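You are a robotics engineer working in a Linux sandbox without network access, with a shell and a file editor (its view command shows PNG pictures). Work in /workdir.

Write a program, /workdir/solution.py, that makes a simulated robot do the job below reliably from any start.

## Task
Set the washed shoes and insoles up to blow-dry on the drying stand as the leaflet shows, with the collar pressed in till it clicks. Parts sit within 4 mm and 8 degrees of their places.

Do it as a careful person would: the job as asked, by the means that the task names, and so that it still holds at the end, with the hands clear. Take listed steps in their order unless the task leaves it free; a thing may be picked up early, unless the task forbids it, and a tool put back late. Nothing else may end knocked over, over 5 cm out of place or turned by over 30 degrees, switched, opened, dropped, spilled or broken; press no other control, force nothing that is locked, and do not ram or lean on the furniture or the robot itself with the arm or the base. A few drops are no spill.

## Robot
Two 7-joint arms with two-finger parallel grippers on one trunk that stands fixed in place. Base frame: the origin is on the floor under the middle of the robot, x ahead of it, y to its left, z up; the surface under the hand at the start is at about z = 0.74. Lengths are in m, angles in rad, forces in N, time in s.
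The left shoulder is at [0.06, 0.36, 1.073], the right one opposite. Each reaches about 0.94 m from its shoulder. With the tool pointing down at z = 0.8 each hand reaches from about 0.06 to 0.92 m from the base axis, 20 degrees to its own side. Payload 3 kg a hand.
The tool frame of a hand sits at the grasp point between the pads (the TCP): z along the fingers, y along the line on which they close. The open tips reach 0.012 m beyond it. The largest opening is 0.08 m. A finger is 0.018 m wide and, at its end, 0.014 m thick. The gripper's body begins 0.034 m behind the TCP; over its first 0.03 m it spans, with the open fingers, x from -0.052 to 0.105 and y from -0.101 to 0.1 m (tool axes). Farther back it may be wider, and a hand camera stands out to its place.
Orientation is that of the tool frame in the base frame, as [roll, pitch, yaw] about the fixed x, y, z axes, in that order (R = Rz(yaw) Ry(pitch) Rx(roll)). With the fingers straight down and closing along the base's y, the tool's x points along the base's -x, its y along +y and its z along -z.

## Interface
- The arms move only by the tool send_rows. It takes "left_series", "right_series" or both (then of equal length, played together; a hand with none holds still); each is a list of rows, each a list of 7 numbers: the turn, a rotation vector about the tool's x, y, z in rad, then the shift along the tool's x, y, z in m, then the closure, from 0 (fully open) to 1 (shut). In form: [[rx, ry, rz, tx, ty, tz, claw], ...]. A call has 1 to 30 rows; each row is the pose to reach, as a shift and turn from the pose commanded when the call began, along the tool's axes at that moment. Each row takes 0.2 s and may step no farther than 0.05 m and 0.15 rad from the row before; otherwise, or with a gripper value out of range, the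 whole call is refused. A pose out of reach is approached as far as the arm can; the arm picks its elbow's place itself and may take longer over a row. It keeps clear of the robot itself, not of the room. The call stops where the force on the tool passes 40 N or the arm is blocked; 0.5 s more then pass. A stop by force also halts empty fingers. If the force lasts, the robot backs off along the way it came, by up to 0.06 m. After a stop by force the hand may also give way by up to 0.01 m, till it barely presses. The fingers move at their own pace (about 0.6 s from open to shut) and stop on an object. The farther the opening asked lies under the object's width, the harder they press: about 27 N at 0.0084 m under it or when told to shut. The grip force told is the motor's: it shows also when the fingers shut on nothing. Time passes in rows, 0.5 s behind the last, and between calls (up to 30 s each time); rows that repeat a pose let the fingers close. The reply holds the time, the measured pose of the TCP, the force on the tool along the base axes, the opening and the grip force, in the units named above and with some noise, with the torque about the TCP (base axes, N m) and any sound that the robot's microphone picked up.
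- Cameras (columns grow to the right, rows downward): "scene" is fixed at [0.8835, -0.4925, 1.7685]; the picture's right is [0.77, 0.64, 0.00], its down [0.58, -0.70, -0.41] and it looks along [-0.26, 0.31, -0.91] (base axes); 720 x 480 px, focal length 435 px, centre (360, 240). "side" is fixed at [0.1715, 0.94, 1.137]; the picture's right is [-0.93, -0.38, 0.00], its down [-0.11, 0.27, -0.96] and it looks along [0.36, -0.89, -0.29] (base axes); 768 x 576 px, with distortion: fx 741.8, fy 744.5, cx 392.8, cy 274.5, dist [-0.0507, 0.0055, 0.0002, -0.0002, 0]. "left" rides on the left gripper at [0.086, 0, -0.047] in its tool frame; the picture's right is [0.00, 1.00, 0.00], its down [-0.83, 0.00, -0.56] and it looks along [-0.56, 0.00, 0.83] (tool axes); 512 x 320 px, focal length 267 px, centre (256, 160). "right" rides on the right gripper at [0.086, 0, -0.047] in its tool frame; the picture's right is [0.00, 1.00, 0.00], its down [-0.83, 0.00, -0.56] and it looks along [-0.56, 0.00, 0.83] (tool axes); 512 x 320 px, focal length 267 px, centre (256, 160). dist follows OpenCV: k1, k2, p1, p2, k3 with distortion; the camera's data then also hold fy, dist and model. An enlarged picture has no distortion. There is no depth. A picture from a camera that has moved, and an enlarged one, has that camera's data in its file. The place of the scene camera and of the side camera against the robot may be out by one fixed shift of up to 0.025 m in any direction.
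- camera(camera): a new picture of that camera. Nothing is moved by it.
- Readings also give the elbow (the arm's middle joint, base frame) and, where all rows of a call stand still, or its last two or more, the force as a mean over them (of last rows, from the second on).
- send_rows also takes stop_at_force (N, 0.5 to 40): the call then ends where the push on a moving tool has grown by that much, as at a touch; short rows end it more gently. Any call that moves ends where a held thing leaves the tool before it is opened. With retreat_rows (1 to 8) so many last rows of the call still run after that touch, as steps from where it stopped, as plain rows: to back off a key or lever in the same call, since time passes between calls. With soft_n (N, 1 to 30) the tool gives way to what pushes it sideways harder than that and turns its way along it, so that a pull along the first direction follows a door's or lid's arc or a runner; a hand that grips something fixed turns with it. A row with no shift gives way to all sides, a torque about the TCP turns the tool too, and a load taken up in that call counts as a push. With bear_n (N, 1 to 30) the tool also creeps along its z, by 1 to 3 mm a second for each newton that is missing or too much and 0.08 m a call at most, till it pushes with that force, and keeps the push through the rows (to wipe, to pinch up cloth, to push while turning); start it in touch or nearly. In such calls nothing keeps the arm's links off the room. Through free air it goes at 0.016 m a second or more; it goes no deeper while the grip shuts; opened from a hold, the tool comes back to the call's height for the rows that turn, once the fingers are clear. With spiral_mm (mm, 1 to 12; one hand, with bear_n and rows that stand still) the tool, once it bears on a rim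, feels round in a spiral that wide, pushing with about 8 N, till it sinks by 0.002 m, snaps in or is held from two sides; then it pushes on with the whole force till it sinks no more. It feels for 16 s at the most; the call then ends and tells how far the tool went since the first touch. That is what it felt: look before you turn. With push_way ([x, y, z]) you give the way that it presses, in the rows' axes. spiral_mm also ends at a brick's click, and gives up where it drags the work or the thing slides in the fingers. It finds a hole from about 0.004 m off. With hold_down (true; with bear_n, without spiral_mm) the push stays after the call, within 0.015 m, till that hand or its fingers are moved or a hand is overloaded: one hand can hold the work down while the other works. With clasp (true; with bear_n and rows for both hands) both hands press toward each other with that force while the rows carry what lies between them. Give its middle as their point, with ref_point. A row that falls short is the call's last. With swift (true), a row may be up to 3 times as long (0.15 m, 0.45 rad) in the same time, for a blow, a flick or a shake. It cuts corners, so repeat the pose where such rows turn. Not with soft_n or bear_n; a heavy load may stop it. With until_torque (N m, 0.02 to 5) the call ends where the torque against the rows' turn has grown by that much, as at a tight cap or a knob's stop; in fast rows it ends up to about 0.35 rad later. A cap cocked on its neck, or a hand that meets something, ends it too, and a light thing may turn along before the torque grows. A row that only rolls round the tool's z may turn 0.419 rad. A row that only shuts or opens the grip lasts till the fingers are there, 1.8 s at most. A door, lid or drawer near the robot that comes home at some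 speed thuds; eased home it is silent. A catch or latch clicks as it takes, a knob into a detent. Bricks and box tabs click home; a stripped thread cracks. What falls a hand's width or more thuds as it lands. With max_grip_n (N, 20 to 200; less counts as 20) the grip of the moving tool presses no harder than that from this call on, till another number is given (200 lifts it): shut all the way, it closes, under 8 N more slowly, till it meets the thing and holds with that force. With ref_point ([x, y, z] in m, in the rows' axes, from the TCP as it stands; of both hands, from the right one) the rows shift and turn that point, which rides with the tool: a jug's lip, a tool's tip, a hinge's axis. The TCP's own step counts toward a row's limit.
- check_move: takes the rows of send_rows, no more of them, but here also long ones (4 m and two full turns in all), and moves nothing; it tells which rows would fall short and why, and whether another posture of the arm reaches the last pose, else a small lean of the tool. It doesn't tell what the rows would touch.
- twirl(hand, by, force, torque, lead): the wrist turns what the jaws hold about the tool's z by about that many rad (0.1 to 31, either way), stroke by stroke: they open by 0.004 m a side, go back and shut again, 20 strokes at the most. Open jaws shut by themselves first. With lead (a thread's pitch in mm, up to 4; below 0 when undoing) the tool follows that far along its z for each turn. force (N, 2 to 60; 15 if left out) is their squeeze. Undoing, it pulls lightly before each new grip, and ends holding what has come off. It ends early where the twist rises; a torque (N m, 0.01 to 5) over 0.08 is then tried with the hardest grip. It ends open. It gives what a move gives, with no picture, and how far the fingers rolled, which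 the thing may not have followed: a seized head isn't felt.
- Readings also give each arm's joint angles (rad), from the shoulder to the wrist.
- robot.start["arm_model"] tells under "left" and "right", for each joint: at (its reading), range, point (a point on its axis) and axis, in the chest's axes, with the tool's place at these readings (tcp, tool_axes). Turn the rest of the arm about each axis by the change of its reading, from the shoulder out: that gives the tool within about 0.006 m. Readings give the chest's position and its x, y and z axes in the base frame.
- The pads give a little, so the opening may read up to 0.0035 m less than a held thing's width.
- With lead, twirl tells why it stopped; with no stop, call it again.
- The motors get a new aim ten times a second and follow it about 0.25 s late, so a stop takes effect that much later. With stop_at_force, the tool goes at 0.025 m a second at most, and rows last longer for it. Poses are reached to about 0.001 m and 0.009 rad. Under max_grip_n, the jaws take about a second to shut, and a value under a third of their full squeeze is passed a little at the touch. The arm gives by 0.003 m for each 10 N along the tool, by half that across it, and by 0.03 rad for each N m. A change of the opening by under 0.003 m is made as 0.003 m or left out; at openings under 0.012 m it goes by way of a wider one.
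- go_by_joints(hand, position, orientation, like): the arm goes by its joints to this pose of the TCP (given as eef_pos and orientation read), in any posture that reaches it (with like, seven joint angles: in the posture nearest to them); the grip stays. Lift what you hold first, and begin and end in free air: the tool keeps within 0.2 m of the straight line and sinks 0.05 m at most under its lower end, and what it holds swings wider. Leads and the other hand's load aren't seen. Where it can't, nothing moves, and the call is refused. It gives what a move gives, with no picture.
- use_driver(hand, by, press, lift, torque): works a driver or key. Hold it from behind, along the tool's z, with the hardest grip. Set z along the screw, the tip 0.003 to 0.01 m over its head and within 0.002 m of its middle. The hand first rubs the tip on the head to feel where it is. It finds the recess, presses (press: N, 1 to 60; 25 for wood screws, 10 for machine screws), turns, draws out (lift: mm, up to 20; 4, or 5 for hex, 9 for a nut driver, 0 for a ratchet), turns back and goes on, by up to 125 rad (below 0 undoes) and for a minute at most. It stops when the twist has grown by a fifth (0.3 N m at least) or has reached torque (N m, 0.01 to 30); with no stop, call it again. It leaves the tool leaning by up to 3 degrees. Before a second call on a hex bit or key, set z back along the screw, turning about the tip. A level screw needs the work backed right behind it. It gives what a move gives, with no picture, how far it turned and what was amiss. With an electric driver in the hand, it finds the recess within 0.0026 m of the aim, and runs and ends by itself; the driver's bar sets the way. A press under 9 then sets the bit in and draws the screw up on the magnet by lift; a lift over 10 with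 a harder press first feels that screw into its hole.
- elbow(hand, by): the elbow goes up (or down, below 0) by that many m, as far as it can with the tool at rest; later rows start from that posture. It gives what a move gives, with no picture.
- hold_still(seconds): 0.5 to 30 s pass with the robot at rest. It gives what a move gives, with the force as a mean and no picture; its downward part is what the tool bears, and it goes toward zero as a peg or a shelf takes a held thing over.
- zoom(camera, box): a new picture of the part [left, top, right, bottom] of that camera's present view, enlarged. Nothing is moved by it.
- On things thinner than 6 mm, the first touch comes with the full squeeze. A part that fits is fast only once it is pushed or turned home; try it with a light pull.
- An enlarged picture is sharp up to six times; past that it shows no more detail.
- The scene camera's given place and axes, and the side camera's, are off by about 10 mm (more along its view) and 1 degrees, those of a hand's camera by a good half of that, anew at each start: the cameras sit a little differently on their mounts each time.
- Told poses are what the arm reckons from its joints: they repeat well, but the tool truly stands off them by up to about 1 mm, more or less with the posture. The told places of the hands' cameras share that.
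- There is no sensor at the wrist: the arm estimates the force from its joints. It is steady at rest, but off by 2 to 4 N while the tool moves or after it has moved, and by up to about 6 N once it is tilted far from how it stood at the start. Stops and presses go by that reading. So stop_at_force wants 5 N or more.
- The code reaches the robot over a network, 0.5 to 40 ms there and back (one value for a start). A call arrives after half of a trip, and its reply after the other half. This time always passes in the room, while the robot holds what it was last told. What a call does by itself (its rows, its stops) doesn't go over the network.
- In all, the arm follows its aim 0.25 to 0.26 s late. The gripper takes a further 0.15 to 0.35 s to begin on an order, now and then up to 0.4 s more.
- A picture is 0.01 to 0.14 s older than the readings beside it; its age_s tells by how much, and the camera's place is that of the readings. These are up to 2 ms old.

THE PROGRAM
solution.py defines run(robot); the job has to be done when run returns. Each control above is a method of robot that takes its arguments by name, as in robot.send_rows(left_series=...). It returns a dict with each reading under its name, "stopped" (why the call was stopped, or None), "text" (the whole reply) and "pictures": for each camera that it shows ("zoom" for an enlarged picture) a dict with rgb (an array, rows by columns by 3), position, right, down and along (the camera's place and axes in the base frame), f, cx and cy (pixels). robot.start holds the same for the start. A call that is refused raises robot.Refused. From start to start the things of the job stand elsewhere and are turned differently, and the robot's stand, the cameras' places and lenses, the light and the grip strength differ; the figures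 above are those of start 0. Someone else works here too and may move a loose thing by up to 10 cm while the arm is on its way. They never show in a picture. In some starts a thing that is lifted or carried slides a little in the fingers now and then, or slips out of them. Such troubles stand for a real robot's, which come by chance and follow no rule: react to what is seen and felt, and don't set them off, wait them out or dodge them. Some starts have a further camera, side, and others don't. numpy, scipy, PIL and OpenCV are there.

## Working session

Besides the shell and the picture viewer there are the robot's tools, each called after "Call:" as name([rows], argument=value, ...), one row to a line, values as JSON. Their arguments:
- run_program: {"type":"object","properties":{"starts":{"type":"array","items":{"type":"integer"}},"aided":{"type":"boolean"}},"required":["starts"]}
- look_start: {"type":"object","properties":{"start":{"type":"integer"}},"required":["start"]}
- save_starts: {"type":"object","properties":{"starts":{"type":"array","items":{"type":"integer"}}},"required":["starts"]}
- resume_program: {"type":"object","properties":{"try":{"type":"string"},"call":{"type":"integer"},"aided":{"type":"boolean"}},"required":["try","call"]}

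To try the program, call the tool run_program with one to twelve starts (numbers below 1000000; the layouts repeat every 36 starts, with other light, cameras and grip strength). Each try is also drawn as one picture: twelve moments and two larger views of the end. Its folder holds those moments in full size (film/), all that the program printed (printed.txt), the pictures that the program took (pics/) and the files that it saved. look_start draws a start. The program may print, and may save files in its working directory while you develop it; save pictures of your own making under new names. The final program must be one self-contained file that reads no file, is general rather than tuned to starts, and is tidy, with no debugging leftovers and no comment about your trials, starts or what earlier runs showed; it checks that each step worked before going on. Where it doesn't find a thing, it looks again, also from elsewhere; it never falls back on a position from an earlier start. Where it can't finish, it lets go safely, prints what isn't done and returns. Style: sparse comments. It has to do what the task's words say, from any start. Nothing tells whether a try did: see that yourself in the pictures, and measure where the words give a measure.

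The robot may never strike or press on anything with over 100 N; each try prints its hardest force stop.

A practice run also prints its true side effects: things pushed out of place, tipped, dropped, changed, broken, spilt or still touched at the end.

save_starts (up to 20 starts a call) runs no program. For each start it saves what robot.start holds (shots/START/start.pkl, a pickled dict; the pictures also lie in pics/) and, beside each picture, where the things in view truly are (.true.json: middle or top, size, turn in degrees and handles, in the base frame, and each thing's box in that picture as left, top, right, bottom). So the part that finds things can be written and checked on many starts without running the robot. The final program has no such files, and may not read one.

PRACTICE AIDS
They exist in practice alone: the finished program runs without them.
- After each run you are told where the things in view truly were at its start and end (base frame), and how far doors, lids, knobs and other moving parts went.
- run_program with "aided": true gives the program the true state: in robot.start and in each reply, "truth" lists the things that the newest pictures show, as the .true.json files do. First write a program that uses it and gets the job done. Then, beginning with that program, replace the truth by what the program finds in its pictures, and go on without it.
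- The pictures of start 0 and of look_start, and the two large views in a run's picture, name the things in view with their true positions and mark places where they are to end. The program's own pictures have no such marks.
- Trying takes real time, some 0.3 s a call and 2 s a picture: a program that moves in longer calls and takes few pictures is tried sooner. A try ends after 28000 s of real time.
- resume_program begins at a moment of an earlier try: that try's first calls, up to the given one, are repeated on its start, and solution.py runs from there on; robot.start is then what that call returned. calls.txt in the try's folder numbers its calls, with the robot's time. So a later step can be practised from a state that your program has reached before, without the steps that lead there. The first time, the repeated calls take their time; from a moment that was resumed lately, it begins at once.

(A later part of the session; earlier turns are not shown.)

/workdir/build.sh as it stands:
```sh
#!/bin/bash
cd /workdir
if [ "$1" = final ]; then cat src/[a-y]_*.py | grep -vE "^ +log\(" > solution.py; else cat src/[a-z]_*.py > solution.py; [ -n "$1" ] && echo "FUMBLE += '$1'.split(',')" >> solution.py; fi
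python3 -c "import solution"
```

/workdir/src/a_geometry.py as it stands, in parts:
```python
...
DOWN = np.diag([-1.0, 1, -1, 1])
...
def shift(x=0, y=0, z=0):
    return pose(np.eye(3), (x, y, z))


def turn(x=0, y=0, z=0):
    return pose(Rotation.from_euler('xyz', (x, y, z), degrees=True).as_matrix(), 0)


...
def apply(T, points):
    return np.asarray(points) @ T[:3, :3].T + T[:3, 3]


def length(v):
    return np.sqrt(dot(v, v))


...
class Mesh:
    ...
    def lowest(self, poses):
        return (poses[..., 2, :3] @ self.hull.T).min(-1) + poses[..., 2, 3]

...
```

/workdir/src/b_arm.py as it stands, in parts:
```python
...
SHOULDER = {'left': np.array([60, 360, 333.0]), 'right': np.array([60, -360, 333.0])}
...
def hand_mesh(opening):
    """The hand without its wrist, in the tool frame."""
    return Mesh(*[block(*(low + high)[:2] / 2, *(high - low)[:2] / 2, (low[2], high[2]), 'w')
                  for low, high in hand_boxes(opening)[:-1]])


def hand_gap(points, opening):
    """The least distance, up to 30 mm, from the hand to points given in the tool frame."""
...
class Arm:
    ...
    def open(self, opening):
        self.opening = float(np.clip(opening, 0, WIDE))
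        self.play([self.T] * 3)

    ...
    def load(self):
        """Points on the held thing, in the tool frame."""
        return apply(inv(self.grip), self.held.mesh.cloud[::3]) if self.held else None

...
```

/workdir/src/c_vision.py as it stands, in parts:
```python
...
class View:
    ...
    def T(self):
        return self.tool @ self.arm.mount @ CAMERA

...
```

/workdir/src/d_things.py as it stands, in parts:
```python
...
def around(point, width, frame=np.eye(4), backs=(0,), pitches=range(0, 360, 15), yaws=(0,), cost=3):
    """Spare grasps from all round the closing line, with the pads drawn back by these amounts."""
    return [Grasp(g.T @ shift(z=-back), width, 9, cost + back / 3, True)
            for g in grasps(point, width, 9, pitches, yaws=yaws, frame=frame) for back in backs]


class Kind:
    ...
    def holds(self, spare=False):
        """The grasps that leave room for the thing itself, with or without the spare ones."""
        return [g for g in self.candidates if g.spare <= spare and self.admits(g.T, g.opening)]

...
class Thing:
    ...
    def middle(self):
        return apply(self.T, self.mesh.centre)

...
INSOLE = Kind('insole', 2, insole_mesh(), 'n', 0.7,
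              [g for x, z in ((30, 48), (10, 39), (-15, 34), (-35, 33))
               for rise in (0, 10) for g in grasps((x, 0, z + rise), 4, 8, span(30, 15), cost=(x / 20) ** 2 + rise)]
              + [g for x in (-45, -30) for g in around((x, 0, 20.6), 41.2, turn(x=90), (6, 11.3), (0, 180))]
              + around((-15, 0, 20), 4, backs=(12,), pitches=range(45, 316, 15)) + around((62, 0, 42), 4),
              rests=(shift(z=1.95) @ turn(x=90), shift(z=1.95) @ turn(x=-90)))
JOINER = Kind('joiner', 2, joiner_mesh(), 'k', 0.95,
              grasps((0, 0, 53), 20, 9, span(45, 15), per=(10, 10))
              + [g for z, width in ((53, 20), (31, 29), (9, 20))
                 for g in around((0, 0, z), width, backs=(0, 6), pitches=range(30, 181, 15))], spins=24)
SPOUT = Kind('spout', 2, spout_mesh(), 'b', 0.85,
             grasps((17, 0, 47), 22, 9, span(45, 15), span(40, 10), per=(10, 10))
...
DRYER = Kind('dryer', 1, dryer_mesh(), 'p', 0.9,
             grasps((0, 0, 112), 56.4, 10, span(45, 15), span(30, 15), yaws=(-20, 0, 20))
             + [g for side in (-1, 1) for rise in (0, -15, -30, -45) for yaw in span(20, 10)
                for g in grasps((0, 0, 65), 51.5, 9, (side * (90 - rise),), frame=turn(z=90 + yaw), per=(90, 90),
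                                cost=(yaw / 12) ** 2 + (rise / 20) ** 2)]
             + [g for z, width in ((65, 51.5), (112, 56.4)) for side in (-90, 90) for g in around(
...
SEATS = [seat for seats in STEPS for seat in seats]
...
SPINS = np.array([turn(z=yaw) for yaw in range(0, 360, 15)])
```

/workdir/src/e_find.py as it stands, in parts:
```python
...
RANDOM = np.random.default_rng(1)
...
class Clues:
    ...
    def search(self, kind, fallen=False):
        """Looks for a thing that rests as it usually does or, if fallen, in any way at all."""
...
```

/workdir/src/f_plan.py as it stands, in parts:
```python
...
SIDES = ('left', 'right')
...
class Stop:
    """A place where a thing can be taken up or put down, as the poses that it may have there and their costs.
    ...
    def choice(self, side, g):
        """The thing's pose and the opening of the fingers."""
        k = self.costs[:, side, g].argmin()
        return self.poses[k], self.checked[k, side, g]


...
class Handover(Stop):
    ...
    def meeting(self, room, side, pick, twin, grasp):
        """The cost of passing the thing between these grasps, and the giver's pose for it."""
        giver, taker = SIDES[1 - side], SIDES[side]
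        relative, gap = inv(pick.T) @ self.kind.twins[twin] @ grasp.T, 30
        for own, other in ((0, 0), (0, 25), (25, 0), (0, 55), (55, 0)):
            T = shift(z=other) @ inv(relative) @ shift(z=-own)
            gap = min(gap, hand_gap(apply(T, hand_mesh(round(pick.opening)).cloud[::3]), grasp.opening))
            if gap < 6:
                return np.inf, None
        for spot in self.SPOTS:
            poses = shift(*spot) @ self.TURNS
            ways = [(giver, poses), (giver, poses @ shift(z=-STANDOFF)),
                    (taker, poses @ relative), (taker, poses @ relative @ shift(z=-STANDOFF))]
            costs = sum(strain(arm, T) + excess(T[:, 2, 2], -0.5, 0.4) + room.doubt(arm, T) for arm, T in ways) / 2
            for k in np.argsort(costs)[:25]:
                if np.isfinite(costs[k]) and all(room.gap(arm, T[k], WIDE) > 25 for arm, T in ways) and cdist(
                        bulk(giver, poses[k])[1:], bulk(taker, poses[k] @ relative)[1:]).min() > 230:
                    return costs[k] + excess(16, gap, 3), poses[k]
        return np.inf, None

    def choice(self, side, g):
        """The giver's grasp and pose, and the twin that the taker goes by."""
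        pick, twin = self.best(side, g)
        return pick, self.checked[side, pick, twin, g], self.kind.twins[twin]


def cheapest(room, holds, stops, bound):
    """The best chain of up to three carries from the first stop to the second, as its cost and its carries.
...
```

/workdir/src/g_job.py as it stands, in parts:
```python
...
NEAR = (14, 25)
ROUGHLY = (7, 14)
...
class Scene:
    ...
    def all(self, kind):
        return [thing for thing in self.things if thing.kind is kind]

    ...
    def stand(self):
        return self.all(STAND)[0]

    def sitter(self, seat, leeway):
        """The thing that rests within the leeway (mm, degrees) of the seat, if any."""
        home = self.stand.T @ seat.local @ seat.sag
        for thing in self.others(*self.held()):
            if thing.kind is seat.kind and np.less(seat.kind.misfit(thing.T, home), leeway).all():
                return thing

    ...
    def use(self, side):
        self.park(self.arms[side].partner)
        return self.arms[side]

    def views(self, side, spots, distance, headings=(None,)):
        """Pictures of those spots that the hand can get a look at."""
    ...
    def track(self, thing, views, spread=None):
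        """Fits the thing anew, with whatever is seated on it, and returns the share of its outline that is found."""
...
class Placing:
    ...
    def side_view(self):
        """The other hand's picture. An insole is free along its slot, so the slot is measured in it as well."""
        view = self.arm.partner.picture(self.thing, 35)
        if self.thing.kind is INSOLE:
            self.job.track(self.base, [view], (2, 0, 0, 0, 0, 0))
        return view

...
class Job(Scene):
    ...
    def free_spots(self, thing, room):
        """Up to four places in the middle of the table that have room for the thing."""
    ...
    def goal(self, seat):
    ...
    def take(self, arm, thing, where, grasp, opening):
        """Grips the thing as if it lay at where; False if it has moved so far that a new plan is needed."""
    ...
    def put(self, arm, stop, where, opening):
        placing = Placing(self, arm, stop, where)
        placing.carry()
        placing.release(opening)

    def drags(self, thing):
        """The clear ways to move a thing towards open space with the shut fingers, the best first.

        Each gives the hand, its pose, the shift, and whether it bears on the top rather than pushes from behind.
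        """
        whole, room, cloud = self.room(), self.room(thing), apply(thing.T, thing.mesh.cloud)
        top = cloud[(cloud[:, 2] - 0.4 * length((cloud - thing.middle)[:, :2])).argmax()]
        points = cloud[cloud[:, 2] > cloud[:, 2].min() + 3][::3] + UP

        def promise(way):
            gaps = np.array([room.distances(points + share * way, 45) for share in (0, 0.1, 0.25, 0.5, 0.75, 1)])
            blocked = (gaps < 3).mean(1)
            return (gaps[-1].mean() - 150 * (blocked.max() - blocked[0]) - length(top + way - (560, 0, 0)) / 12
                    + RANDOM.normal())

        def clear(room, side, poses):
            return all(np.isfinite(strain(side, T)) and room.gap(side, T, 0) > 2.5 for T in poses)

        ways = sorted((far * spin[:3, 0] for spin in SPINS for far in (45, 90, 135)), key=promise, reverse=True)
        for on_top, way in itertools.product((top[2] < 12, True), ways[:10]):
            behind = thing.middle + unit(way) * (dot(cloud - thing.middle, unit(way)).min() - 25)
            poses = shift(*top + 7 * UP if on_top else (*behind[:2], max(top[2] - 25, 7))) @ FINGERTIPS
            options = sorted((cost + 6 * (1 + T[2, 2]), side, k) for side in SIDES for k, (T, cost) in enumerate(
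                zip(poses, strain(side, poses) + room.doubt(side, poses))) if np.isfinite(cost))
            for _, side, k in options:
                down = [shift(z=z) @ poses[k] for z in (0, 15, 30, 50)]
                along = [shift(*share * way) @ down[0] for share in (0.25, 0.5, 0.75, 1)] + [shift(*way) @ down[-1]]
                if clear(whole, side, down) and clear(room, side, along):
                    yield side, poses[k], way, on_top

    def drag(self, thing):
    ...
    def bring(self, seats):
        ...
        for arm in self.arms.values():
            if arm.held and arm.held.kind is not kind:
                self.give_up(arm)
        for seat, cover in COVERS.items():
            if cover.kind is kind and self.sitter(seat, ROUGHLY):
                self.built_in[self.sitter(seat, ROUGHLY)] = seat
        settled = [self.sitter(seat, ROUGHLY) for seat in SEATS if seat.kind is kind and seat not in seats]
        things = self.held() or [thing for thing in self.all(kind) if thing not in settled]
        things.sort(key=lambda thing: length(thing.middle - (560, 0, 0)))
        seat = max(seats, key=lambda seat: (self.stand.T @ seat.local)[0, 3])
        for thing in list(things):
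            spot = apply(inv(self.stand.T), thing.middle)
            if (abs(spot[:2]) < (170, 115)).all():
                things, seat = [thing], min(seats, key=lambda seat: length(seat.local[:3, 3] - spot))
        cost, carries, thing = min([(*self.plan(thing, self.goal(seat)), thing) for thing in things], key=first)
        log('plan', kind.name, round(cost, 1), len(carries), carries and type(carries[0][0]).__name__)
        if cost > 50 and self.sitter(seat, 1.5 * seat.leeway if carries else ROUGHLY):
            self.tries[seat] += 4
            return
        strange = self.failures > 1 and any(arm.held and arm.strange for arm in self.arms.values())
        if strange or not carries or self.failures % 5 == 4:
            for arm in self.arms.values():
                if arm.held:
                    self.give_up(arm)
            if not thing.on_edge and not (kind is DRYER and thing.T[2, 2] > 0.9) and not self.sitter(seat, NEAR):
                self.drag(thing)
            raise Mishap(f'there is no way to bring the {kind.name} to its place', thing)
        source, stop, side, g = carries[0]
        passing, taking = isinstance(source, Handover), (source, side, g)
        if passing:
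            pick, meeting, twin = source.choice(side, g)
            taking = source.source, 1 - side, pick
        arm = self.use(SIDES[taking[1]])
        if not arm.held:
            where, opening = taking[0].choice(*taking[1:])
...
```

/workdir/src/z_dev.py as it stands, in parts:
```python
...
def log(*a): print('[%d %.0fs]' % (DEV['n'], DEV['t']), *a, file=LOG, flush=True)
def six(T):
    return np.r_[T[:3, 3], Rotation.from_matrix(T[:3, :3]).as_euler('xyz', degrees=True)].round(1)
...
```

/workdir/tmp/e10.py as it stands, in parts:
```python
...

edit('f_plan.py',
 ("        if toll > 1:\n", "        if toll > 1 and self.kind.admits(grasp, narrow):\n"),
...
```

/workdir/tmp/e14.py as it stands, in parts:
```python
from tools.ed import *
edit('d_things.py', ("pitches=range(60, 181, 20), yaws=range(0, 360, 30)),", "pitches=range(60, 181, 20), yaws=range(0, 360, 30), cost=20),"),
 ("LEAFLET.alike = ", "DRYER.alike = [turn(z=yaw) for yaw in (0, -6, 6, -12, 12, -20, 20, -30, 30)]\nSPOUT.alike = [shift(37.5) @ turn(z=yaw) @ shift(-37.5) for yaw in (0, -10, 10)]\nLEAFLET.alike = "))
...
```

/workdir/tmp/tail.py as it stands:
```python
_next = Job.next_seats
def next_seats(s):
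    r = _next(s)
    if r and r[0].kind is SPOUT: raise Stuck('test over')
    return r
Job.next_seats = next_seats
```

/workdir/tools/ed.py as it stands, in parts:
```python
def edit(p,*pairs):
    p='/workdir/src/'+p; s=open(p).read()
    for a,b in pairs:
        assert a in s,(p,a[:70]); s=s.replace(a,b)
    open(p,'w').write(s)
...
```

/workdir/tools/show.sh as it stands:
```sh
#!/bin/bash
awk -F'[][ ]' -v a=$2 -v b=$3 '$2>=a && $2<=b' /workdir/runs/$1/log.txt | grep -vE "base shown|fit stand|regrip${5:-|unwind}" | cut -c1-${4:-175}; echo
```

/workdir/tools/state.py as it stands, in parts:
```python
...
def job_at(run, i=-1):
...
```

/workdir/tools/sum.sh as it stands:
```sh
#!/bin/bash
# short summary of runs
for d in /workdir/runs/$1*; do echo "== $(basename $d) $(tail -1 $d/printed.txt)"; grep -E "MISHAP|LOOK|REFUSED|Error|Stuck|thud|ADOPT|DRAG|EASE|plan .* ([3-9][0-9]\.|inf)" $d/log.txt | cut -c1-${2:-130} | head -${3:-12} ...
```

```bash
cd /workdir; for s in 114 115 124 116 117 120; do echo == $s; grep -E "DRAG|dragged|MISHAP|40 N|plan .* (inf|[5-9][0-9]\.)" runs/060_start$s/log.txt | cut -c1-170 | head -60; done
```

```text
== 114
[167 229s] MISHAP FUMBLED insole
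[222 303s] plan insole 51.2 1 Stop
[239 332s] MISHAP FUMBLED insole
[267 373s] plan insole inf 0 []
[267 373s] DRAG left [469. 372.   2.] [  68. -117.    0.] True [467.5 373.1  22.9   0.    0.  -30. ]
[271 389s]   rows {'stop_at_force': 18} F [-0.6  0.2  3. ] gap 0.0 STOP stopped in row 21 (left hand): the force on the tool passed its limit at 40 N (the readings are fr
[271 389s]   dragged [ 41.8 -72.5   2. ] [-0.6  0.2  3. ] 0.0
[272 390s] MISHAP there is no way to bring the insole to its place
[300 433s] plan insole inf 0 []
[300 433s] DRAG left [509. 309.   2.] [  68. -117.    0.] True [507.  309.5  22.9   0.    0.  -90. ]
[305 448s]   rows {'stop_at_force': 18} F [-0.1  0.4  0.6] gap 0.0 STOP stopped in row 9 (left hand): the force on the tool passed its limit at 40 N (the readings are fro
[305 448s]   dragged [ 10.8 -20.1   2.4] [-0.1  0.4  0.6] 0.0
[306 449s] MISHAP there is no way to bring the insole to its place
[334 490s] plan insole inf 0 []
[334 490s] DRAG left [518. 295.   2.] [  -0. -135.    0.] True [516.3 295.9  22.9   0.    0.   30. ]
[338 507s]   dragged [   0.6 -134.9    2.1] [0.  2.2 7.6] 0.0
[339 508s] MISHAP there is no way to bring the insole to its place
[368 554s] plan insole 87.8 1 Handover
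[372 566s] DRAG right [522. 173.   2.] [  68. -117.    0.] True [520.5 173.9  22.9   0.    0.   90. ]
[382 589s]   dragged [  67.4 -116.3    2.1] [-1.9  1.8  6.8] 0.0
[383 590s] MISHAP there is no way to bring the insole to its place
[416 638s] plan insole 87.9 1 Handover
[491 729s] plan insole inf 0 []
[491 729s] plan insole 55.7 1 Handover
[595 870s] MISHAP FUMBLED joiner
[654 958s] MISHAP FUMBLED joiner
[757 1100s] plan joiner inf 0 []
[757 1100s] MISHAP there is no way to bring the joiner to its place
[792 1169s] plan joiner inf 0 []
[792 1169s] MISHAP there is no way to bring the joiner to its place
[828 1242s] plan joiner inf 0 []
[828 1242s] MISHAP there is no way to bring the joiner to its place
[864 1319s] plan joiner inf 0 []
[864 1319s] MISHAP there is no way to bring the joiner to its place
[900 1396s] plan joiner inf 0 []
[900 1396s] MISHAP there is no way to bring the joiner to its place
[936 1473s] plan joiner inf 0 []
[936 1473s] MISHAP there is no way to bring the joiner to its place
[972 1550s] plan joiner inf 0 []
[972 1550s] MISHAP there is no way to bring the joiner to its place
[1008 1626s] plan joiner inf 0 []
[1008 1626s] MISHAP there is no way to bring the joiner to its place
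[1044 1700s] plan joiner inf 0 []
[1044 1700s] MISHAP there is no way to bring the joiner to its place
[1080 1775s] plan joiner inf 0 []
[1080 1775s] MISHAP there is no way to bring the joiner to its place
[1116 1848s] plan joiner inf 0 []
[1116 1848s] MISHAP there is no way to bring the joiner to its place
[1152 1924s] plan joiner inf 0 []
[1152 1924s] MISHAP there is no way to bring the joiner to its place
[1188 1999s] plan joiner inf 0 []
[1188 1999s] MISHAP there is no way to bring the joiner to its place
[1224 2075s] plan joiner inf 0 []
[1224 2075s] MISHAP there is no way to bring the joiner to its place
[1260 2151s] plan joiner inf 0 []
[1260 2151s] MISHAP there is no way to bring the joiner to its place
[1296 2224s] plan joiner inf 0 []
[1296 2224s] MISHAP there is no way to bring the joiner to its place
[1332 2296s] plan joiner inf 0 []
[1332 2296s] MISHAP there is no way to bring the joiner to its place
== 115
[190 279s] MISHAP FUMBLED insole
[219 320s] plan insole 61.0 1 Stop
[237 350s] MISHAP FUMBLED insole
[273 406s] plan insole inf 0 []
[277 418s] DRAG left [470. 301.   2.] [  35. -130.    0.] True [468.7 298.9  22.9   0.    0.  -60. ]
[281 430s]   rows {'stop_at_force': 18} F [0.8 1.5 1.7] gap 0.0 STOP stopped in row 8 (left hand): the force on the tool passed its limit at 40 N (the readings are from a
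[281 430s]   dragged [  3.7 -16.8   1.9] [0.8 1.5 1.7] 0.0
[282 431s] MISHAP there is no way to bring the insole to its place
[313 477s] plan insole inf 0 []
[313 477s] DRAG left [475. 287.   2.] [  35. -130.    0.] True [472.9 285.2  22.9   0.    0.    0. ]
[317 492s]   rows {'stop_at_force': 18} F [1.5 0.4 2.6] gap 0.0007 STOP stopped in row 15 (left hand): the force on the tool passed its limit at 40 N (the readings are fr
[317 492s]   dragged [ 14.2 -51.5   2.2] [1.5 0.4 2.6] 0.7
[318 493s] MISHAP there is no way to bring the insole to its place
[347 537s] plan insole 88.5 1 Handover
[351 549s] DRAG right [489. 245.   2.] [  68. -117.    0.] True [487.3 243.4  22.9   0.    0.   90. ]
[358 569s]   dragged [  67.3 -116.7    2.1] [-0.6  2.5  3. ] 0.0
[359 570s] MISHAP there is no way to bring the insole to its place
[393 623s] plan insole 88.7 1 Handover
[461 711s] plan insole inf 0 []
[461 711s] plan insole 56.3 1 Handover
[553 839s] MISHAP FUMBLED joiner
[610 920s] MISHAP FUMBLED joiner
[707 1044s] plan joiner inf 0 []
[707 1044s] DRAG right [ 737. -396.   15.] [-135.    0.    0.] False [ 791.7 -392.3   22.1   25.    -0.    30. ]
[711 1059s]   dragged [-134.3    0.9    0.1] [ 2.5  0.6 -0.5] 0.0
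[712 1060s] MISHAP there is no way to bring the joiner to its place
== 124
[104 157s] MISHAP the shoe is not where it was
[188 273s] MISHAP FUMBLED insole
[239 354s] MISHAP FUMBLED insole
[270 402s] plan insole 56.8 1 Handover
[342 513s] plan insole 56.6 1 Handover
[429 642s] MISHAP FUMBLED joiner
[474 713s] MISHAP FUMBLED joiner
[506 765s] plan joiner 50.0 1 Handover
[560 851s] plan joiner inf 0 []
[564 861s] DRAG right [ 862. -191.   14.] [ 0. 90.  0.] False [ 865.7 -247.2   22.1    0.    25.   180. ]
[572 882s]   dragged [ 0.  90.   0.2] [ 0.8 -1.1  0. ] 0.0
[573 883s] MISHAP there is no way to bring the joiner to its place
[608 938s] plan joiner inf 0 []
[608 938s] DRAG right [ 861. -112.   14.] [ 0. 90.  0.] False [ 865.  -168.4   22.1    0.    25.   180. ]
[611 953s]   dragged [-0.4 90.6  1.1] [ 0.  -2.6 -0.7] 0.0
[612 954s] MISHAP there is no way to bring the joiner to its place
[647 1009s] plan joiner inf 0 []
[652 1024s] DRAG left [862. -34.  14.] [-45.  78.   0.] True [860.7 -33.   51.5   0.   45.  150. ]
[657 1039s]   dragged [-45.4  77.6   3.3] [ 3.8 -6.1  3.2] 0.0
[658 1041s] MISHAP there is no way to bring the joiner to its place
[726 1152s] plan joiner inf 0 []
[728 1157s] DRAG right [856. -31.  15.] [-95.  95.   0.] True [ 858.9  -27.2   51.2    0.    25.  -150. ]
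[732 1172s]   dragged [-95.4  95.5   1. ] [ 0.3 -1.5  0.1] 0.0
[733 1173s] MISHAP there is no way to bring the joiner to its place
[768 1227s] plan joiner inf 0 []
[768 1227s] DRAG right [853. -25.  15.] [-95.  95.   0.] True [856.  -25.4  51.2   0.   25.  180. ]
[771 1244s]   dragged [-96.   95.9   0.4] [ 1.1 -2.7  0.3] 0.0
[772 1246s] MISHAP there is no way to bring the joiner to its place
[806 1298s] plan joiner inf 0 []
[811 1314s] DRAG left [845. -19.  15.] [23. 39.  0.] True [ 843.5  -17.1   51.5   45.     0.  -120. ]
[816 1329s]   dragged [22.4 38.4 -0.6] [-0.2 -4.2 -0.9] 0.0
[817 1330s] MISHAP there is no way to bring the joiner to its place
[850 1383s] plan joiner inf 0 []
[850 1383s] DRAG left [846.  -6.  14.] [ 23. -39.   0.] False [ 822.2   38.3   22.1   25.    -0.  -120. ]
[856 1403s]   dragged [ 23.1 -39.    0.7] [-0.3 -0.6  0.2] 0.0
[857 1404s] MISHAP there is no way to bring the joiner to its place
[888 1452s] plan joiner inf 0 []
[888 1452s] DRAG left [858. -28.  14.] [-95.  95.   0.] True [ 858.5  -25.7   51.5   45.     0.  -120. ]
[894 1477s]   dragged [-96.3  95.9   0.7] [ 0.2 -2.9 -1.4] 0.0
[895 1478s] MISHAP there is no way to bring the joiner to its place
[927 1529s] plan joiner inf 0 []
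[927 1529s] DRAG left [862. -29.  14.] [-45.  78.   0.] True [859.2 -28.   51.4   0.   45.  150. ]
[934 1556s]   dragged [-45.9  78.1   0.1] [ 1.3 -3.8 -1.4] 0.0
[935 1557s] MISHAP there is no way to bring the joiner to its place
[969 1612s] plan joiner inf 0 []
[969 1612s] DRAG left [862. -26.  14.] [-45.  78.   0.] True [ 861.5  -23.3   51.4   45.     0.  -120. ]
[975 1635s]   dragged [-45.   77.6   0.1] [ 1.2 -3.8 -0.9] 0.0
[976 1636s] MISHAP there is no way to bring the joiner to its place
[1008 1689s] plan joiner inf 0 []
[1012 1702s] DRAG right [866. -30.  15.] [ -0. -90.   0.] True [ 868.4  -30.7   51.5    0.    45.  -120. ]
[1017 1717s]   dragged [ -0.5 -90.    0.1] [-1.1  0.   0.4] 0.0
[1018 1718s] MISHAP there is no way to bring the joiner to its place
[1049 1766s] plan joiner inf 0 []
[1049 1766s] DRAG right [869. -45.  15.] [-23.  87.   0.] True [869.9 -44.7  51.6   0.   45.  180. ]
[1053 1782s]   dragged [-23.9  87.    0.4] [-0.2 -2.   0.8] 0.0
[1054 1783s] MISHAP there is no way to bring the joiner to its place
[1086 1835s] MISHAP there is no way to bring the shoe to its place
[1143 1916s] plan joiner inf 0 []
[1143 1916s] DRAG right [870. -45.  14.] [ -0. -45.   0.] True [ 868.9  -48.1   51.4    0.    45.  -120. ]
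[1150 1936s]   dragged [ -1.1 -44.3   0.2] [-1.8  0.4  1. ] 0.0
== 116
[151 194s] MISHAP FUMBLED insole
[195 262s] MISHAP FUMBLED insole
[228 308s] plan insole 56.5 1 Handover
[298 401s] plan insole inf 0 []
[304 409s] DRAG left [322. 405.   2.] [117. -68.   0.] True [321.3 405.2  26.5   0.   45.    0. ]
[308 425s]   dragged [117.9 -66.8   2. ] [-2.8  1.1  7.9] 0.0
[309 426s] MISHAP there is no way to bring the insole to its place
[342 476s] plan insole 56.7 1 Handover
[391 542s] MISHAP the insole slipped out of the fingers
[476 671s] plan insole inf 0 []
[476 671s] DRAG left [618. 217.  54.] [-45.  78.   0.] True [608.4 204.4  89.  -25.    0.  -60. ]
[480 705s]   dragged [-44.7  79.1  -0.5] [ 0.9 -0.4 -1.2] 0.0
[481 706s] MISHAP there is no way to bring the insole to its place
[560 822s] MISHAP FUMBLED joiner
[606 893s] MISHAP FUMBLED joiner
== 117
[189 274s] MISHAP FUMBLED insole
[233 344s] MISHAP FUMBLED insole
[262 388s] plan insole 56.4 1 Handover
[325 474s] plan insole 57.7 1 Handover
[418 603s] MISHAP FUMBLED joiner
[509 738s] MISHAP FUMBLED joiner
== 120
[145 208s] MISHAP FUMBLED insole
[193 282s] MISHAP FUMBLED insole
[223 325s] plan insole 90.6 2 Handover
[339 494s] plan insole 56.7 1 Handover
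[432 627s] MISHAP FUMBLED joiner
[484 707s] MISHAP FUMBLED joiner
```

```bash
cd /workdir; grep -n "self.plan(\|without" src/g_job.py; grep -n "def joiner_mesh" -A8 src/a_geometry.py; grep -E "TRUTH off drying" runs/060_start124/log.txt | head; grep -E "fit stand" runs/060_start124/log.txt | awk '{print $1,$2,$6,$7,$8,$9,$10,$11,$12,$13,$14,$15,$16,$17}' | awk 'NR%6==0' | head -40; tools/show.sh 060_start116 385 560 170 | grep -vE "FLIP|find" | head -50
```

```text
48:    def room(self, *without):
49:        return Room(self.others(*without), self.table, self.headroom(), self.setbacks)
51:    def present(self, *without):
54:        return Room(self.others(*without), self.table, self.headroom(), self.setbacks, hands)
490:    def plan(self, thing, goal, *without):
492:        kind, room, source, own = thing.kind, self.room(thing, *without), Stop(thing.kind, [thing.T]), []
722:        cost, carries, thing = min([(*self.plan(thing, self.goal(seat)), thing) for thing in things], key=first)
258:def joiner_mesh():
259-    return Mesh(lathe([(0, 0), (9, 0), (10, 1), (10, 24), (14.5, 24), (14.5, 38), (10, 38), (10, 61), (9.2, 62),
260-                       (7.7, 62), (0, 62)], 'wwwwwwwwwk'))
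261-
262-
263-def spout_mesh():
264-    arc = np.linspace(0, np.pi / 2, 6)
265-    way = [(37.5, 26, 0, 11), *[(28.1 + 9.4 * np.cos(a), 36.6 + 9.4 * np.sin(a), a, 11) for a in arc],
266-           *[(-31.2 - 9.4 * np.sin(a), 36.6 + 9.4 * np.cos(a), a + np.pi / 2, 11) for a in arc],
[158 230s] q 0.92 [ 641.8 -112.2 -0. 0. -0. 175.1] moved 0.1 0.0
[340 513s] q 0.91 [ 641.4 -112.6 -0. 0. -0. 175.1] moved 0.2 0.1
[409 613s] q 0.70 [ 641.9 -112.7 0. 0. -0. 175.2] moved 0.2 0.0
[559 851s] q 0.83 [ 642. -112.5 -0. -0. -0. 175.1] moved 0.4 0.1
[724 1152s] q 0.88 [ 641.9 -112.8 -0. -0. 0. 175.1] moved 0.2 0.0
[927 1529s] q 0.73 [ 642. -112.3 -0. -0. 0. 175.1] moved 0.1 0.0
[1118 1888s] q 0.84 [ 642.2 -112.5 -0. -0. 0. 175.1] moved 0.3 0.0
[1275 2165s] q 0.63 [ 638.6 -108.6 -0. -0. 0. 176. ] moved 2.7
[1408 2396s] q 0.79 [ 639.4 -106.9 -0. -0. 0. 176.6] moved 2.0 0.2
[1560 2656s] q 0.79 [ 637.7 -105.4 -0. -0. 0. 176.9] moved 2.0 0.5
[1672 2880s] q 0.78 [ 633. -102. -0. -0. 0. 177.8] moved 0.9 0.0
[1792 3108s] q 0.85 [ 630.9 -100.8 -0. -0. 0. 178. ] moved 0.5
[387 534s] plan insole 13.6 1 InHand
[387 534s] PUT [ 612.3  234.3   12.     3.    -0.  -178.6] tool [582.2 236.3  60.1  -3.1 -15.    2.2] F [0.2 0.8 0.3]
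[391 542s]   rows {} F [0.6 1.8 0.1] gap 0.0 STOP stopped in row 2 (right hand): the held thing left the tool; the commanded pose is now the measured one []
[391 542s] MISHAP the insole slipped out of the fingers
[393 545s] TRUTH off washed insole 188.1 [618. 216.  53.] -180.0 38
[400 555s]  fit insole rack 3 q 0.65 [748.9 397.4   0.   -0.   -0.  -88.6] moved 1.3 0.5
[400 555s]  fit insole rack 3 q 0.80 [751.2 397.4   0.   -0.    0.  -86.5] moved 3.6 0.4
[400 555s]  fit insole rack 3 q 0.86 [751.5 397.5  -0.   -0.   -0.  -86.3] moved 0.8 0.2
[400 555s]  fit shoe 3 q 0.78 [ 614.7   87.7   12.     0.    -0.  -178. ] moved 1.2 0.4
[400 555s]  fit shoe 3 q 0.69 [ 612.8  175.7   12.     0.    -0.  -177.6] moved 1.3 0.1
[476 671s]  fit shoe 3 q 0.72 [ 613.9   88.5   12.     0.     0.  -178.5] moved 1.4 0.5
[476 671s]  fit shoe 3 q 0.72 [ 612.3  176.7   12.     0.    -0.  -177.2] moved 1.3 0.5
[476 671s]  fit spout 2 q 0.86 [ 587.9 -103.1    0.    -0.     0.   -54.9] moved 0.3 0.1
[476 671s]  fit insole 3 q 0.88 [ 619.1   31.    12.1   -3.9   -0.  -178.6] moved 1.7 2.3
[476 671s]  fit insole 3 q 0.59 [ 618.1  236.6   29.5  -49.2    2.7 -179. ] moved 1.3 1.9
[476 671s]  fit insole 3 q 0.69 [ 617.5  236.9   30.3  -46.8    1.4 -179.1] moved 1.0 2.7
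[476 671s] plan insole inf 0 []
[476 671s] DRAG left [618. 217.  54.] [-45.  78.   0.] True [608.4 204.4  89.  -25.    0.  -60. ]
[479 700s]   rows {'stop_at_force': 6} F [-0.1 -0.4  0. ] gap 0.0 STOP stopped in row 16 (left hand): FORCE []
[480 705s]   dragged [-44.7  79.1  -0.5] [ 0.9 -0.4 -1.2] 0.0
[481 706s] MISHAP there is no way to bring the insole to its place
[485 714s] TRUTH off washed insole 206.4 [609. 235.  44.] -179.0 5
[490 720s]  fit insole rack 2 q 0.38 [748.  397.1   0.   -0.   -0.  -90.1] moved 0.5 0.8
[490 720s]  fit insole rack 2 q 0.43 [748.6 398.    0.   -0.   -0.  -83.3] moved 1.3 0.0
[490 720s]  fit insole rack 2 q 0.57 [751.4 398.9   0.   -0.   -0.  -86.9] moved 1.5 2.4
[490 720s]  fit insole rack 2 q 0.79 [751.6 398.8  -0.   -0.   -0.  -86.1] moved 1.4 0.2
[490 720s]  fit shoe 3 q 0.71 [ 612.9   87.2   12.     0.     0.  -178.5] moved 1.1 0.2
[490 720s]  fit shoe 3 q 0.60 [ 610.7  174.3   12.     0.    -0.  -177.1] moved 2.5 0.3
[507 748s]  fit shoe 3 q 0.72 [ 613.7   88.3   12.     0.     0.  -178.3] moved 0.5 0.3
[507 748s]  fit shoe 3 q 0.72 [ 611.9  174.8   12.     0.    -0.  -177.3] moved 1.3 0.4
[507 748s]  fit spout 2 q 0.83 [ 588.1 -103.3   -0.    -0.     0.   -54.7] moved 0.2 0.5
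[507 748s]  fit insole 3 q 0.93 [ 618.9   30.    12.1   -3.4   -0.  -178.2] moved 0.8 0.7
[507 748s]  fit insole 3 q 0.72 [ 610.   233.5   12.     4.9   -0.  -178.6] moved 0.6 0.7
[507 748s] plan insole 18.8 1 Stop
[507 748s] TAKE left insole grasp [-15.   0.  34.   0.  15. 180.] opening 15 tool [625.  235.1  46.   -3.1  15.    0.6]
[510 761s]  fit insole 1 q 0.96 [ 610.   235.9   12.1    1.4   -0.  -179.6] moved 2.4 3.6
[512 762s]  fit insole 1 q 0.96 [ 610.   234.7   12.     2.9   -0.  -179.2] moved 1.2 1.5
[516 768s]   open left 0 -> gap 3.6 F [-0.2 -0.1 -0.2] q [ 0.36  0.65 -0.18  1.88  0.28  0.87  0.01]
[517 768s]  grip insole q 1.00 delta [ 0.  -0.1 -0.   0.  -0.  -0. ]
[517 768s] PUT [ 612.6  234.4   12.     3.    -0.  -178.6] tool [627.7 236.7  46.7  -3.1  15.    0.6] F [-0.2 -0.1 -0.2]
[527 778s] across insole 0.92 [ 1.7 -0.  -0.3  0.   0.2  0. ] truth-est [1.  0.2 1.1] tilt 3/3
[532 783s]   rows {'stop_at_force': 7} F [ 1.2  0.2 -0.9] gap 0.0036 STOP stopped in row 2 (left hand): FORCE []
[532 783s] touch: left 0.4
[532 783s] put: left 0.4
[533 785s]   open left 11 -> gap 10.5 F [ 0.7  1.1 -0.8] q [ 0.35  0.66 -0.17  1.87  0.28  0.88  0.01]
[537 787s]  fit insole 2 q 0.54 [ 611.5  235.7   12.    -0.1   -0.  -178.1] moved 1.8 0.5
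[537 787s]  fit insole 2 q 0.76 [ 611.8  233.8   12.     3.     0.  -178.5] moved 0.6 2.0
[537 787s] placed [-0.5  0.1  0.   3.   0.   0. ] [0.8 3. ] truth-est [-1.1  0.5  0.7] tilt 3/3
[537 787s] plan joiner 12.1 1 Stop
[543 798s] TAKE left joiner grasp [ 0.  0. 53.  0.  0.  0.] opening 38 tool [ 509.2 -111.    53.    -0.    -0.   -94.1]
```

```bash
cd /workdir; cat > tmp/e1.py <<'E'
from tools.ed import *
edit('g_job.py',
('''        if self.thing.kind is INSOLE:
            self.job.track(self.base''','''        if self.thing.kind is INSOLE and self.base:
            self.job.track(self.base'''),
('def plan(self, thing, goal, *without):','def plan(self, thing, goal):'),
('self.room(thing, *without), Stop','self.room(thing), Stop'),
('''            return (gaps[-1].mean() - 150 * (blocked.max() - blocked[0]) - length(top + way - (560, 0, 0)) / 12
                    + RANDOM.normal())
''','''            reach = min(length((top + way - shoulder)[:2]) for shoulder in SHOULDER.values())
            return gaps[-1].mean() - 250 * (blocked.max() - blocked[0]) - abs(reach - 560) / 6 + RANDOM.normal()
'''),
('''        ways = sorted((far * spin[:3, 0] for spin in SPINS for far in (45, 90, 135)), key=promise, reverse=True)
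        for on_top, way in itertools.product((top[2] < 12, True), ways[:10]):
''','''        ways = np.array([far * spin[:3, 0] for spin in SPINS for far in (45, 90, 135)])
        scores = np.array([promise(way) for way in ways])
        ways = [ways[k] for k in np.argsort(-scores)[:10] if scores[k] > scores.max() - 12]
        for on_top, way in itertools.product((top[2] < 12, True), ways):
'''),
('''    def drags(self, thing):''','''    def loose(self, thing):
        """Whether this is a part that lies about, neither seated nor in its holder."""
        standing = thing.on_edge or thing.kind is DRYER and thing.T[2, 2] > 0.9
        return bool(thing.kind.candidates) and not standing and all(self.sitter(s, NEAR) is not thing for s in SEATS)

    def move_aside(self, thing):
        """Carries the thing, lying as it does, to a free spot some way off; False if there is no way."""
        kind, room = thing.kind, self.room(thing)
        level = shift(*-thing.middle[:2], -thing.mesh.lowest(thing.T)) @ thing.T
        poses = np.array([shift(*spot) @ spin @ level for spot in self.free_spots(thing, room) for spin in SPINS
                          if length(spot - thing.middle[:2]) > 110])
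        if not len(poses):
            return False
        stops = [Stop(kind, [thing.T]), Stop(kind, poses, abs(poses[:, 1, 3]) / 30)]
        for source, stop, side, g in cheapest(room, kind.holds(True), stops, 70)[1]:
            log('ASIDE', kind.name, SIDES[side], thing.middle.round(), six(stop.choice(side, g)[0]))
            arm, (where, opening) = self.use(SIDES[side]), source.choice(side, g)
            if self.take(arm, thing, where, stop.holds[g], opening):
                self.put(arm, stop, *stop.choice(side, g))
            return True
        return False

    def make_room(self, thing):
        """Moves the thing, or else a loose one next to it, aside; False if none of them can be gripped."""
        cloud = apply(thing.T, thing.mesh.cloud[::5])
        gaps = {t: cdist(cloud, apply(t.T, t.mesh.cloud[::5])).min() for t in self.things if self.loose(t)}
        return any(gaps[other] < 45 and self.move_aside(other) for other in sorted(gaps, key=gaps.get))

    def drags(self, thing):'''),
('''            if not thing.on_edge and not (kind is DRYER and thing.T[2, 2] > 0.9) and not self.sitter(seat, NEAR):
                self.drag(thing)
''','''            if (carries or not self.make_room(thing)) and self.loose(thing):
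                self.drag(thing)
'''),
("        things.sort(key=lambda thing: length(thing.middle - (560, 0, 0)))\n","        things.sort(key=lambda thing: abs(thing.middle[1]))\n"))
edit('d_things.py',('''pitches=range(30, 181, 15))], spins=24)''','''pitches=range(30, 181, 15))]
              + around((0, 0, 31), 62, turn(x=90), (0, 4), (0,), cost=10), spins=24)'''))
E
./py tmp/e1.py; ./build.sh; cat > tmp/t1.py <<'E'
from tools.state import *
import time
print([ (six(g.T),g.opening) for g in JOINER.holds(True) if g.width==62])
Job.use=lambda s,side: s.arms[side]
Job.take=lambda s,arm,thing,where,grasp,opening: print('   take',arm.side,thing.kind.name,six(grasp.T@DOWN),grasp.width,six(where@grasp.T@DOWN))
for run,n,kind in (('059_start114',2000,JOINER),('060_start114',2000,JOINER),('060_start114',260,INSOLE),('060_start115',265,INSOLE),('060_start115',700,JOINER),('059_start124',517,JOINER),('060_start124',553,JOINER),('060_start124',640,JOINER),('060_start116',468,INSOLE),('060_start116',290,INSOLE)):
    D=pickle.load(open(f'/workdir/runs/{run}/views.pkl','rb'))
    i=max(k for k,d in enumerate(D) if d['n']<=n+8 and len(d['things'])==15)
    job=job_at(run,i)
    for t in job.all(kind):
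        if t.T[2,2]<0.9:
            t0=time.time(); print(run,n,t.middle.round())
            seat=[s for s in SEATS if s.kind is kind and not job.sitter(s,NEAR)][0]
            c=job.plan(t,job.goal(seat)); print('  plan',round(c[0]),len(c[1]),round(time.time()-t0,1))
            if not job.make_room(t):
                o=next(job.drags(t),None)
                print('  drag',o and (o[0],six(o[1]@DOWN),o[2].round(),o[3]))
            print('  ',round(time.time()-t0,1))
E
./py tmp/t1.py
```

```text
[(array([   0.,    0.,   31.,   90.,    0., -180.]), 80), (array([   0.,   -4.,   31.,   90.,    0., -180.]), 80), (array([  0.,   0.,  31., -90.,   0.,   0.]), 80), (array([  0.,  -4.,  31., -90.,   0.,   0.]), 80)]
059_start114 2000 [ 907. -342.   14.]
  plan 87 1 0.7
ASIDE joiner right [ 907. -342.   14.] [451.   -1.4  14.6 -90.1  -3.5  87.3]
   take right joiner [ 0. -4. 31. 90.  0.  0.] 62 [ 905.4 -340.8   17.7   -0.1   26.5  147.3]
   5.5
060_start114 2000 [ 630. -135.   14.]Traceback (most recent call last):
  File "/workdir/tmp/t1.py", line 14, in <module>
    c=job.plan(t,job.goal(seat)); print('  plan',round(c[0]),len(c[1]),round(time.time()-t0,1))
                                                 ~~~~~^^^^^^
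OverflowError: cannot convert float infinity to integer
```

```bash
cd /workdir; sed -i "s/round(c\[0\])/np.round(c[0])/" tmp/t1.py; cat > tmp/t2.py <<'E'
from tools.state import *
import glob,re
# handover plans seen in runs: cost with the present code
for f in sorted(glob.glob('/workdir/runs/0[456]*/log.txt')):
    run=f.split('/')[-2]
    L=[l for l in open(f) if re.search(r'plan .* Handover',l)]
    if not L: continue
    try: D=pickle.load(open(f'/workdir/runs/{run}/views.pkl','rb'))
    except Exception: continue
    for l in L[:3]:
        n=int(l[1:].split()[0]); name=l.split()[3]; kind=BYNAME[name]
        ks=[k for k,d in enumerate(D) if d['n']<=n and len(d['things'])==15]
        if not ks: continue
        i=min(ks[-1]+1,len(D)-1)
        job=job_at(run,i)
        try: seats=[s for s in SEATS if s.kind is kind and not job.sitter(s,ROUGHLY)]; seat=max(seats,key=lambda seat:(job.stand.T@seat.local)[0,3])
        except Exception: continue
        ts=[t for t in job.all(kind) if all(job.sitter(s,ROUGHLY) is not t for s in SEATS)]
        print(run,n,name,l.split()[4],[round(float(job.plan(t,job.goal(seat))[0]),1) for t in ts],flush=True)
E
timeout 560 ./py tmp/t2.py > tmp/h0.txt 2>&1; cat tmp/h0.txt | tail -70
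```

```text
041_start46 486 collar 45.0 []
041_start46 538 dryer 45.7 [45.7]
041_start49 490 dryer 42.4 [42.4]
042_start36 441 dryer 41.7 [41.7]
042_start50 587 spout 43.4 [42.5]
043_start46 621 dryer 45.7 [45.7]
043_start49 450 dryer 42.4 [42.4]
043_start58 397 spout 47.1 [20.9, 47.1]
043_start58 705 collar 51.5 [51.5]
043_start58 728 collar 35.9 [14.3]
043_start59 529 spout 42.6 [42.0]
047_start76 327 joiner 40.6 [40.6]
047_start87 427 dryer 41.8 [41.8]
048_start49 620 dryer 42.4 [42.4]
048_start49 884 dryer 54.1 [54.1]
050_start85 549 dryer 42.4 [42.4]
051_start108 486 dryer 42.1 [42.1]
052_start116 461 spout 42.8 [42.8]
052_start118 552 dryer 45.4 [45.4]
057_start121 261 insole 59.1 [61.7]
057_start121 308 insole 58.0 [58.9]
057_start121 360 insole 62.3 [59.7]
057_start123 478 dryer 42.2 [42.2]
057_start127 461 joiner 70.2 []
057_start127 503 joiner 60.5 [56.4]
057_start144 467 dryer 42.5 [42.5]
059_start114 422 insole 89.5 [inf, 89.5]
059_start114 515 insole 57.1 [56.4]
059_start114 751 joiner 46.6 [46.6, 88.4]
059_start115 761 insole 89.8 [inf, 89.8]
059_start115 832 insole 58.4 [56.6]
059_start118 267 insole 57.4 [57.5, 57.4]
059_start118 330 insole 57.5 [57.5]
059_start118 521 joiner 43.8 [43.7, 44.0]
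059_start119 262 insole 56.2 [56.3, 56.2]
059_start119 336 insole 56.7 [56.7]
059_start119 787 joiner 44.6 [44.6]
059_start124 235 insole 55.1 [55.1, 56.0]
059_start124 302 insole 56.3 [56.3]
059_start124 466 joiner 48.0 [80.1, 48.0]
059_start127 275 insole 56.8 [56.8, 57.0]
059_start127 335 insole 57.0 [57.0]
059_start127 384 insole 57.0 [57.0]
060_start114 368 insole 87.8 [inf]
060_start114 416 insole 87.9 [inf, 87.3]
060_start114 491 insole 55.7 [55.7]
060_start115 347 insole 88.5 [inf]
060_start115 393 insole 88.7 [99.1, 87.4]
060_start115 461 insole 56.3 [56.3]
060_start116 228 insole 56.5 [56.5, inf]
060_start116 342 insole 56.7 [56.7]
060_start117 262 insole 56.4 [56.4, 58.0]
060_start117 325 insole 57.7 [57.7]
060_start117 537 joiner 42.1 [42.9, 42.1]
060_start120 223 insole 90.6 [inf, 90.6]
060_start120 339 insole 56.7 [56.7]
060_start120 519 joiner 44.0 [44.0, 51.1]
060_start124 270 insole 56.8 [56.8, 56.9]
060_start124 342 insole 56.6 [56.6]
060_start124 506 joiner 50.0 [50.0, 82.7]
```

```bash
cd /workdir; cat > tmp/e1.py <<'E'
from tools.ed import *
edit('f_plan.py',
('''            gap = min(gap, hand_gap(apply(T, hand_mesh(round(pick.opening)).cloud[::3]), grasp.opening))
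''','''            for giving, taking in ((pick.opening, grasp.opening), (pick.width, grasp.width)):
                gap = min(gap, hand_gap(apply(T, hand_mesh(round(giving)).cloud[::3]), taking))
'''))
E
./py tmp/e1.py; ./build.sh; (timeout 560 ./py tmp/t2.py > tmp/h1.txt 2>&1 &  ./py tmp/t1.py; wait); diff tmp/h0.txt tmp/h1.txt
```

```text
[(array([   0.,    0.,   31.,   90.,    0., -180.]), 80), (array([   0.,   -4.,   31.,   90.,    0., -180.]), 80), (array([  0.,   0.,  31., -90.,   0.,   0.]), 80), (array([  0.,  -4.,  31., -90.,   0.,   0.]), 80)]
059_start114 2000 [ 907. -342.   14.]
  plan inf 0 0.7
ASIDE joiner right [ 907. -342.   14.] [451.   -1.4  14.6 -90.1  -3.5  87.3]
   take right joiner [ 0. -4. 31. 90.  0.  0.] 62 [ 905.4 -340.8   17.7   -0.1   26.5  147.3]
   5.1
060_start114 2000 [ 630. -135.   14.]
  plan inf 0 0.5
ASIDE spout right [ 629. -153.   29.] [555.    0.1   0.    0.    0.   82. ]
   take right spout [17.  0. 47. 10.  0.  0.] 22 [ 643.  -142.5   47.    10.     0.    37. ]
   1.9
060_start114 260 [668. 456.   2.]
  plan 56.0 1 0.8
ASIDE insole left [668. 456.   2.] [555.9  58.8   2.  -90.    0.    1.4]
   take left insole [-30.  -11.3  20.6  90.    0.    0. ] 41.2 [ 673.3  487.    13.3    0.     0.  -118.6]
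   7.3
060_start114 260 [469. 372.   2.]
  plan 56.0 1 0.3
ASIDE insole left [469. 372.   2.] [ 421.    58.8    2.    90.     0.  -177.8]
   take left insole [-30.   11.3  20.6 -90.    0.    0. ] 41.2 [478.5 402.5  13.3   0.    0.  -87.8]
   8.6
060_start115 265 [470. 301.   2.]
  plan 56.0 1 0.4
ASIDE insole left [470. 301.   2.] [478.8  -0.8   2.  -90.    0.  -88.7]
   take left insole [-30.  -11.3  20.6  90.    0.    0. ] 41.2 [459.1 330.4  13.3   0.    0.  -88.7]
   4.8
060_start115 265 [731. 445.   2.]
  plan 57.0 1 0.4
ASIDE insole left [731. 445.   2.] [541.1   2.5   2.   90.    0.  -85.1]
   take left insole [-30.   11.3  20.6 -90.    0.    0. ] 41.2 [739.3 475.6  13.2   0.    0.  -85.1]
   4.6
060_start115 700 [ 737. -396.   15.]
  plan inf 0 0.3
ASIDE spout right [ 703. -345.   29.] [ 510.    -0.1    0.     0.    -0.  -101.9]
   take right spout [  17.    0.   47.    0.    0. -180.] 22 [ 685.6 -346.2   47.    -0.     0.     3.1]
   0.8
059_start124 517 [ 816. -272.   15.]
  plan inf 0 2.9
ASIDE joiner right [ 816. -272.   15.] [415.1  14.4  14.6 -90.2   4.7  -9. ]
   take right joiner [  0.  -4.  31. -90.   0. 180.] 62 [ 815.7 -272.7   18.5    0.2   -4.7   96. ]
   12.5
060_start124 553 [ 862. -191.   14.]
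  plan inf 0 0.7
ASIDE joiner right [ 862. -191.   14.] [425.7  14.5  14.5 -90.    3.7  10.7]
   take right joiner [ 0. -4. 31. 90.  0.  0.] 62 [ 860.4 -190.6   18.3    0.    18.7  175.7]
   4.7
060_start124 640 [862. -34.  14.]
  plan inf 0 0.1
  drag ('right', array([ 861.2,  -34.9,   51.5,    0. ,   45. , -120. ]), array([  -0., -135.,    0.]), True)
   1.1
060_start116 468 [618. 211.  48.]
  plan inf 0 0.7
  drag ('left', array([ 618.3,  205.1,   80.9,    0. ,   25. , -120. ]), array([ 0., 90.,  0.]), True)
   11.6
060_start116 290 [322. 405.   2.]
  plan inf 0 0.1
  drag ('left', array([321.3, 405.2,  26.5,   0. ,  45. ,   0. ]), array([135.,   0.,   0.]), np.True_)
   0.2
5c5
< 042_start50 587 spout 43.4 [42.5]
---
> 042_start50 587 spout 43.4 [42.7]
9c9
< 043_start58 705 collar 51.5 [51.5]
---
> 043_start58 705 collar 51.5 [52.5]
11c11
< 043_start59 529 spout 42.6 [42.0]
---
> 043_start59 529 spout 42.6 [42.2]
18c18
< 052_start116 461 spout 42.8 [42.8]
---
> 052_start116 461 spout 42.8 [43.0]
29c29
< 059_start114 751 joiner 46.6 [46.6, 88.4]
---
> 059_start114 751 joiner 46.6 [46.6, inf]
40c40
< 059_start124 466 joiner 48.0 [80.1, 48.0]
---
> 059_start124 466 joiner 48.0 [inf, 48.9]
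60c60
< 060_start124 506 joiner 50.0 [50.0, 82.7]
---
> 060_start124 506 joiner 50.0 [50.0, inf]
```

```bash
cd /workdir; sed -i 's/DRAG|EASE/DRAG|ASIDE|40 N|EASE/' tools/sum.sh; ./build.sh insole,insole,joiner,joiner; cat tmp/tail.py >> solution.py; python3 -c "import solution"
```

```text
(no output)
```

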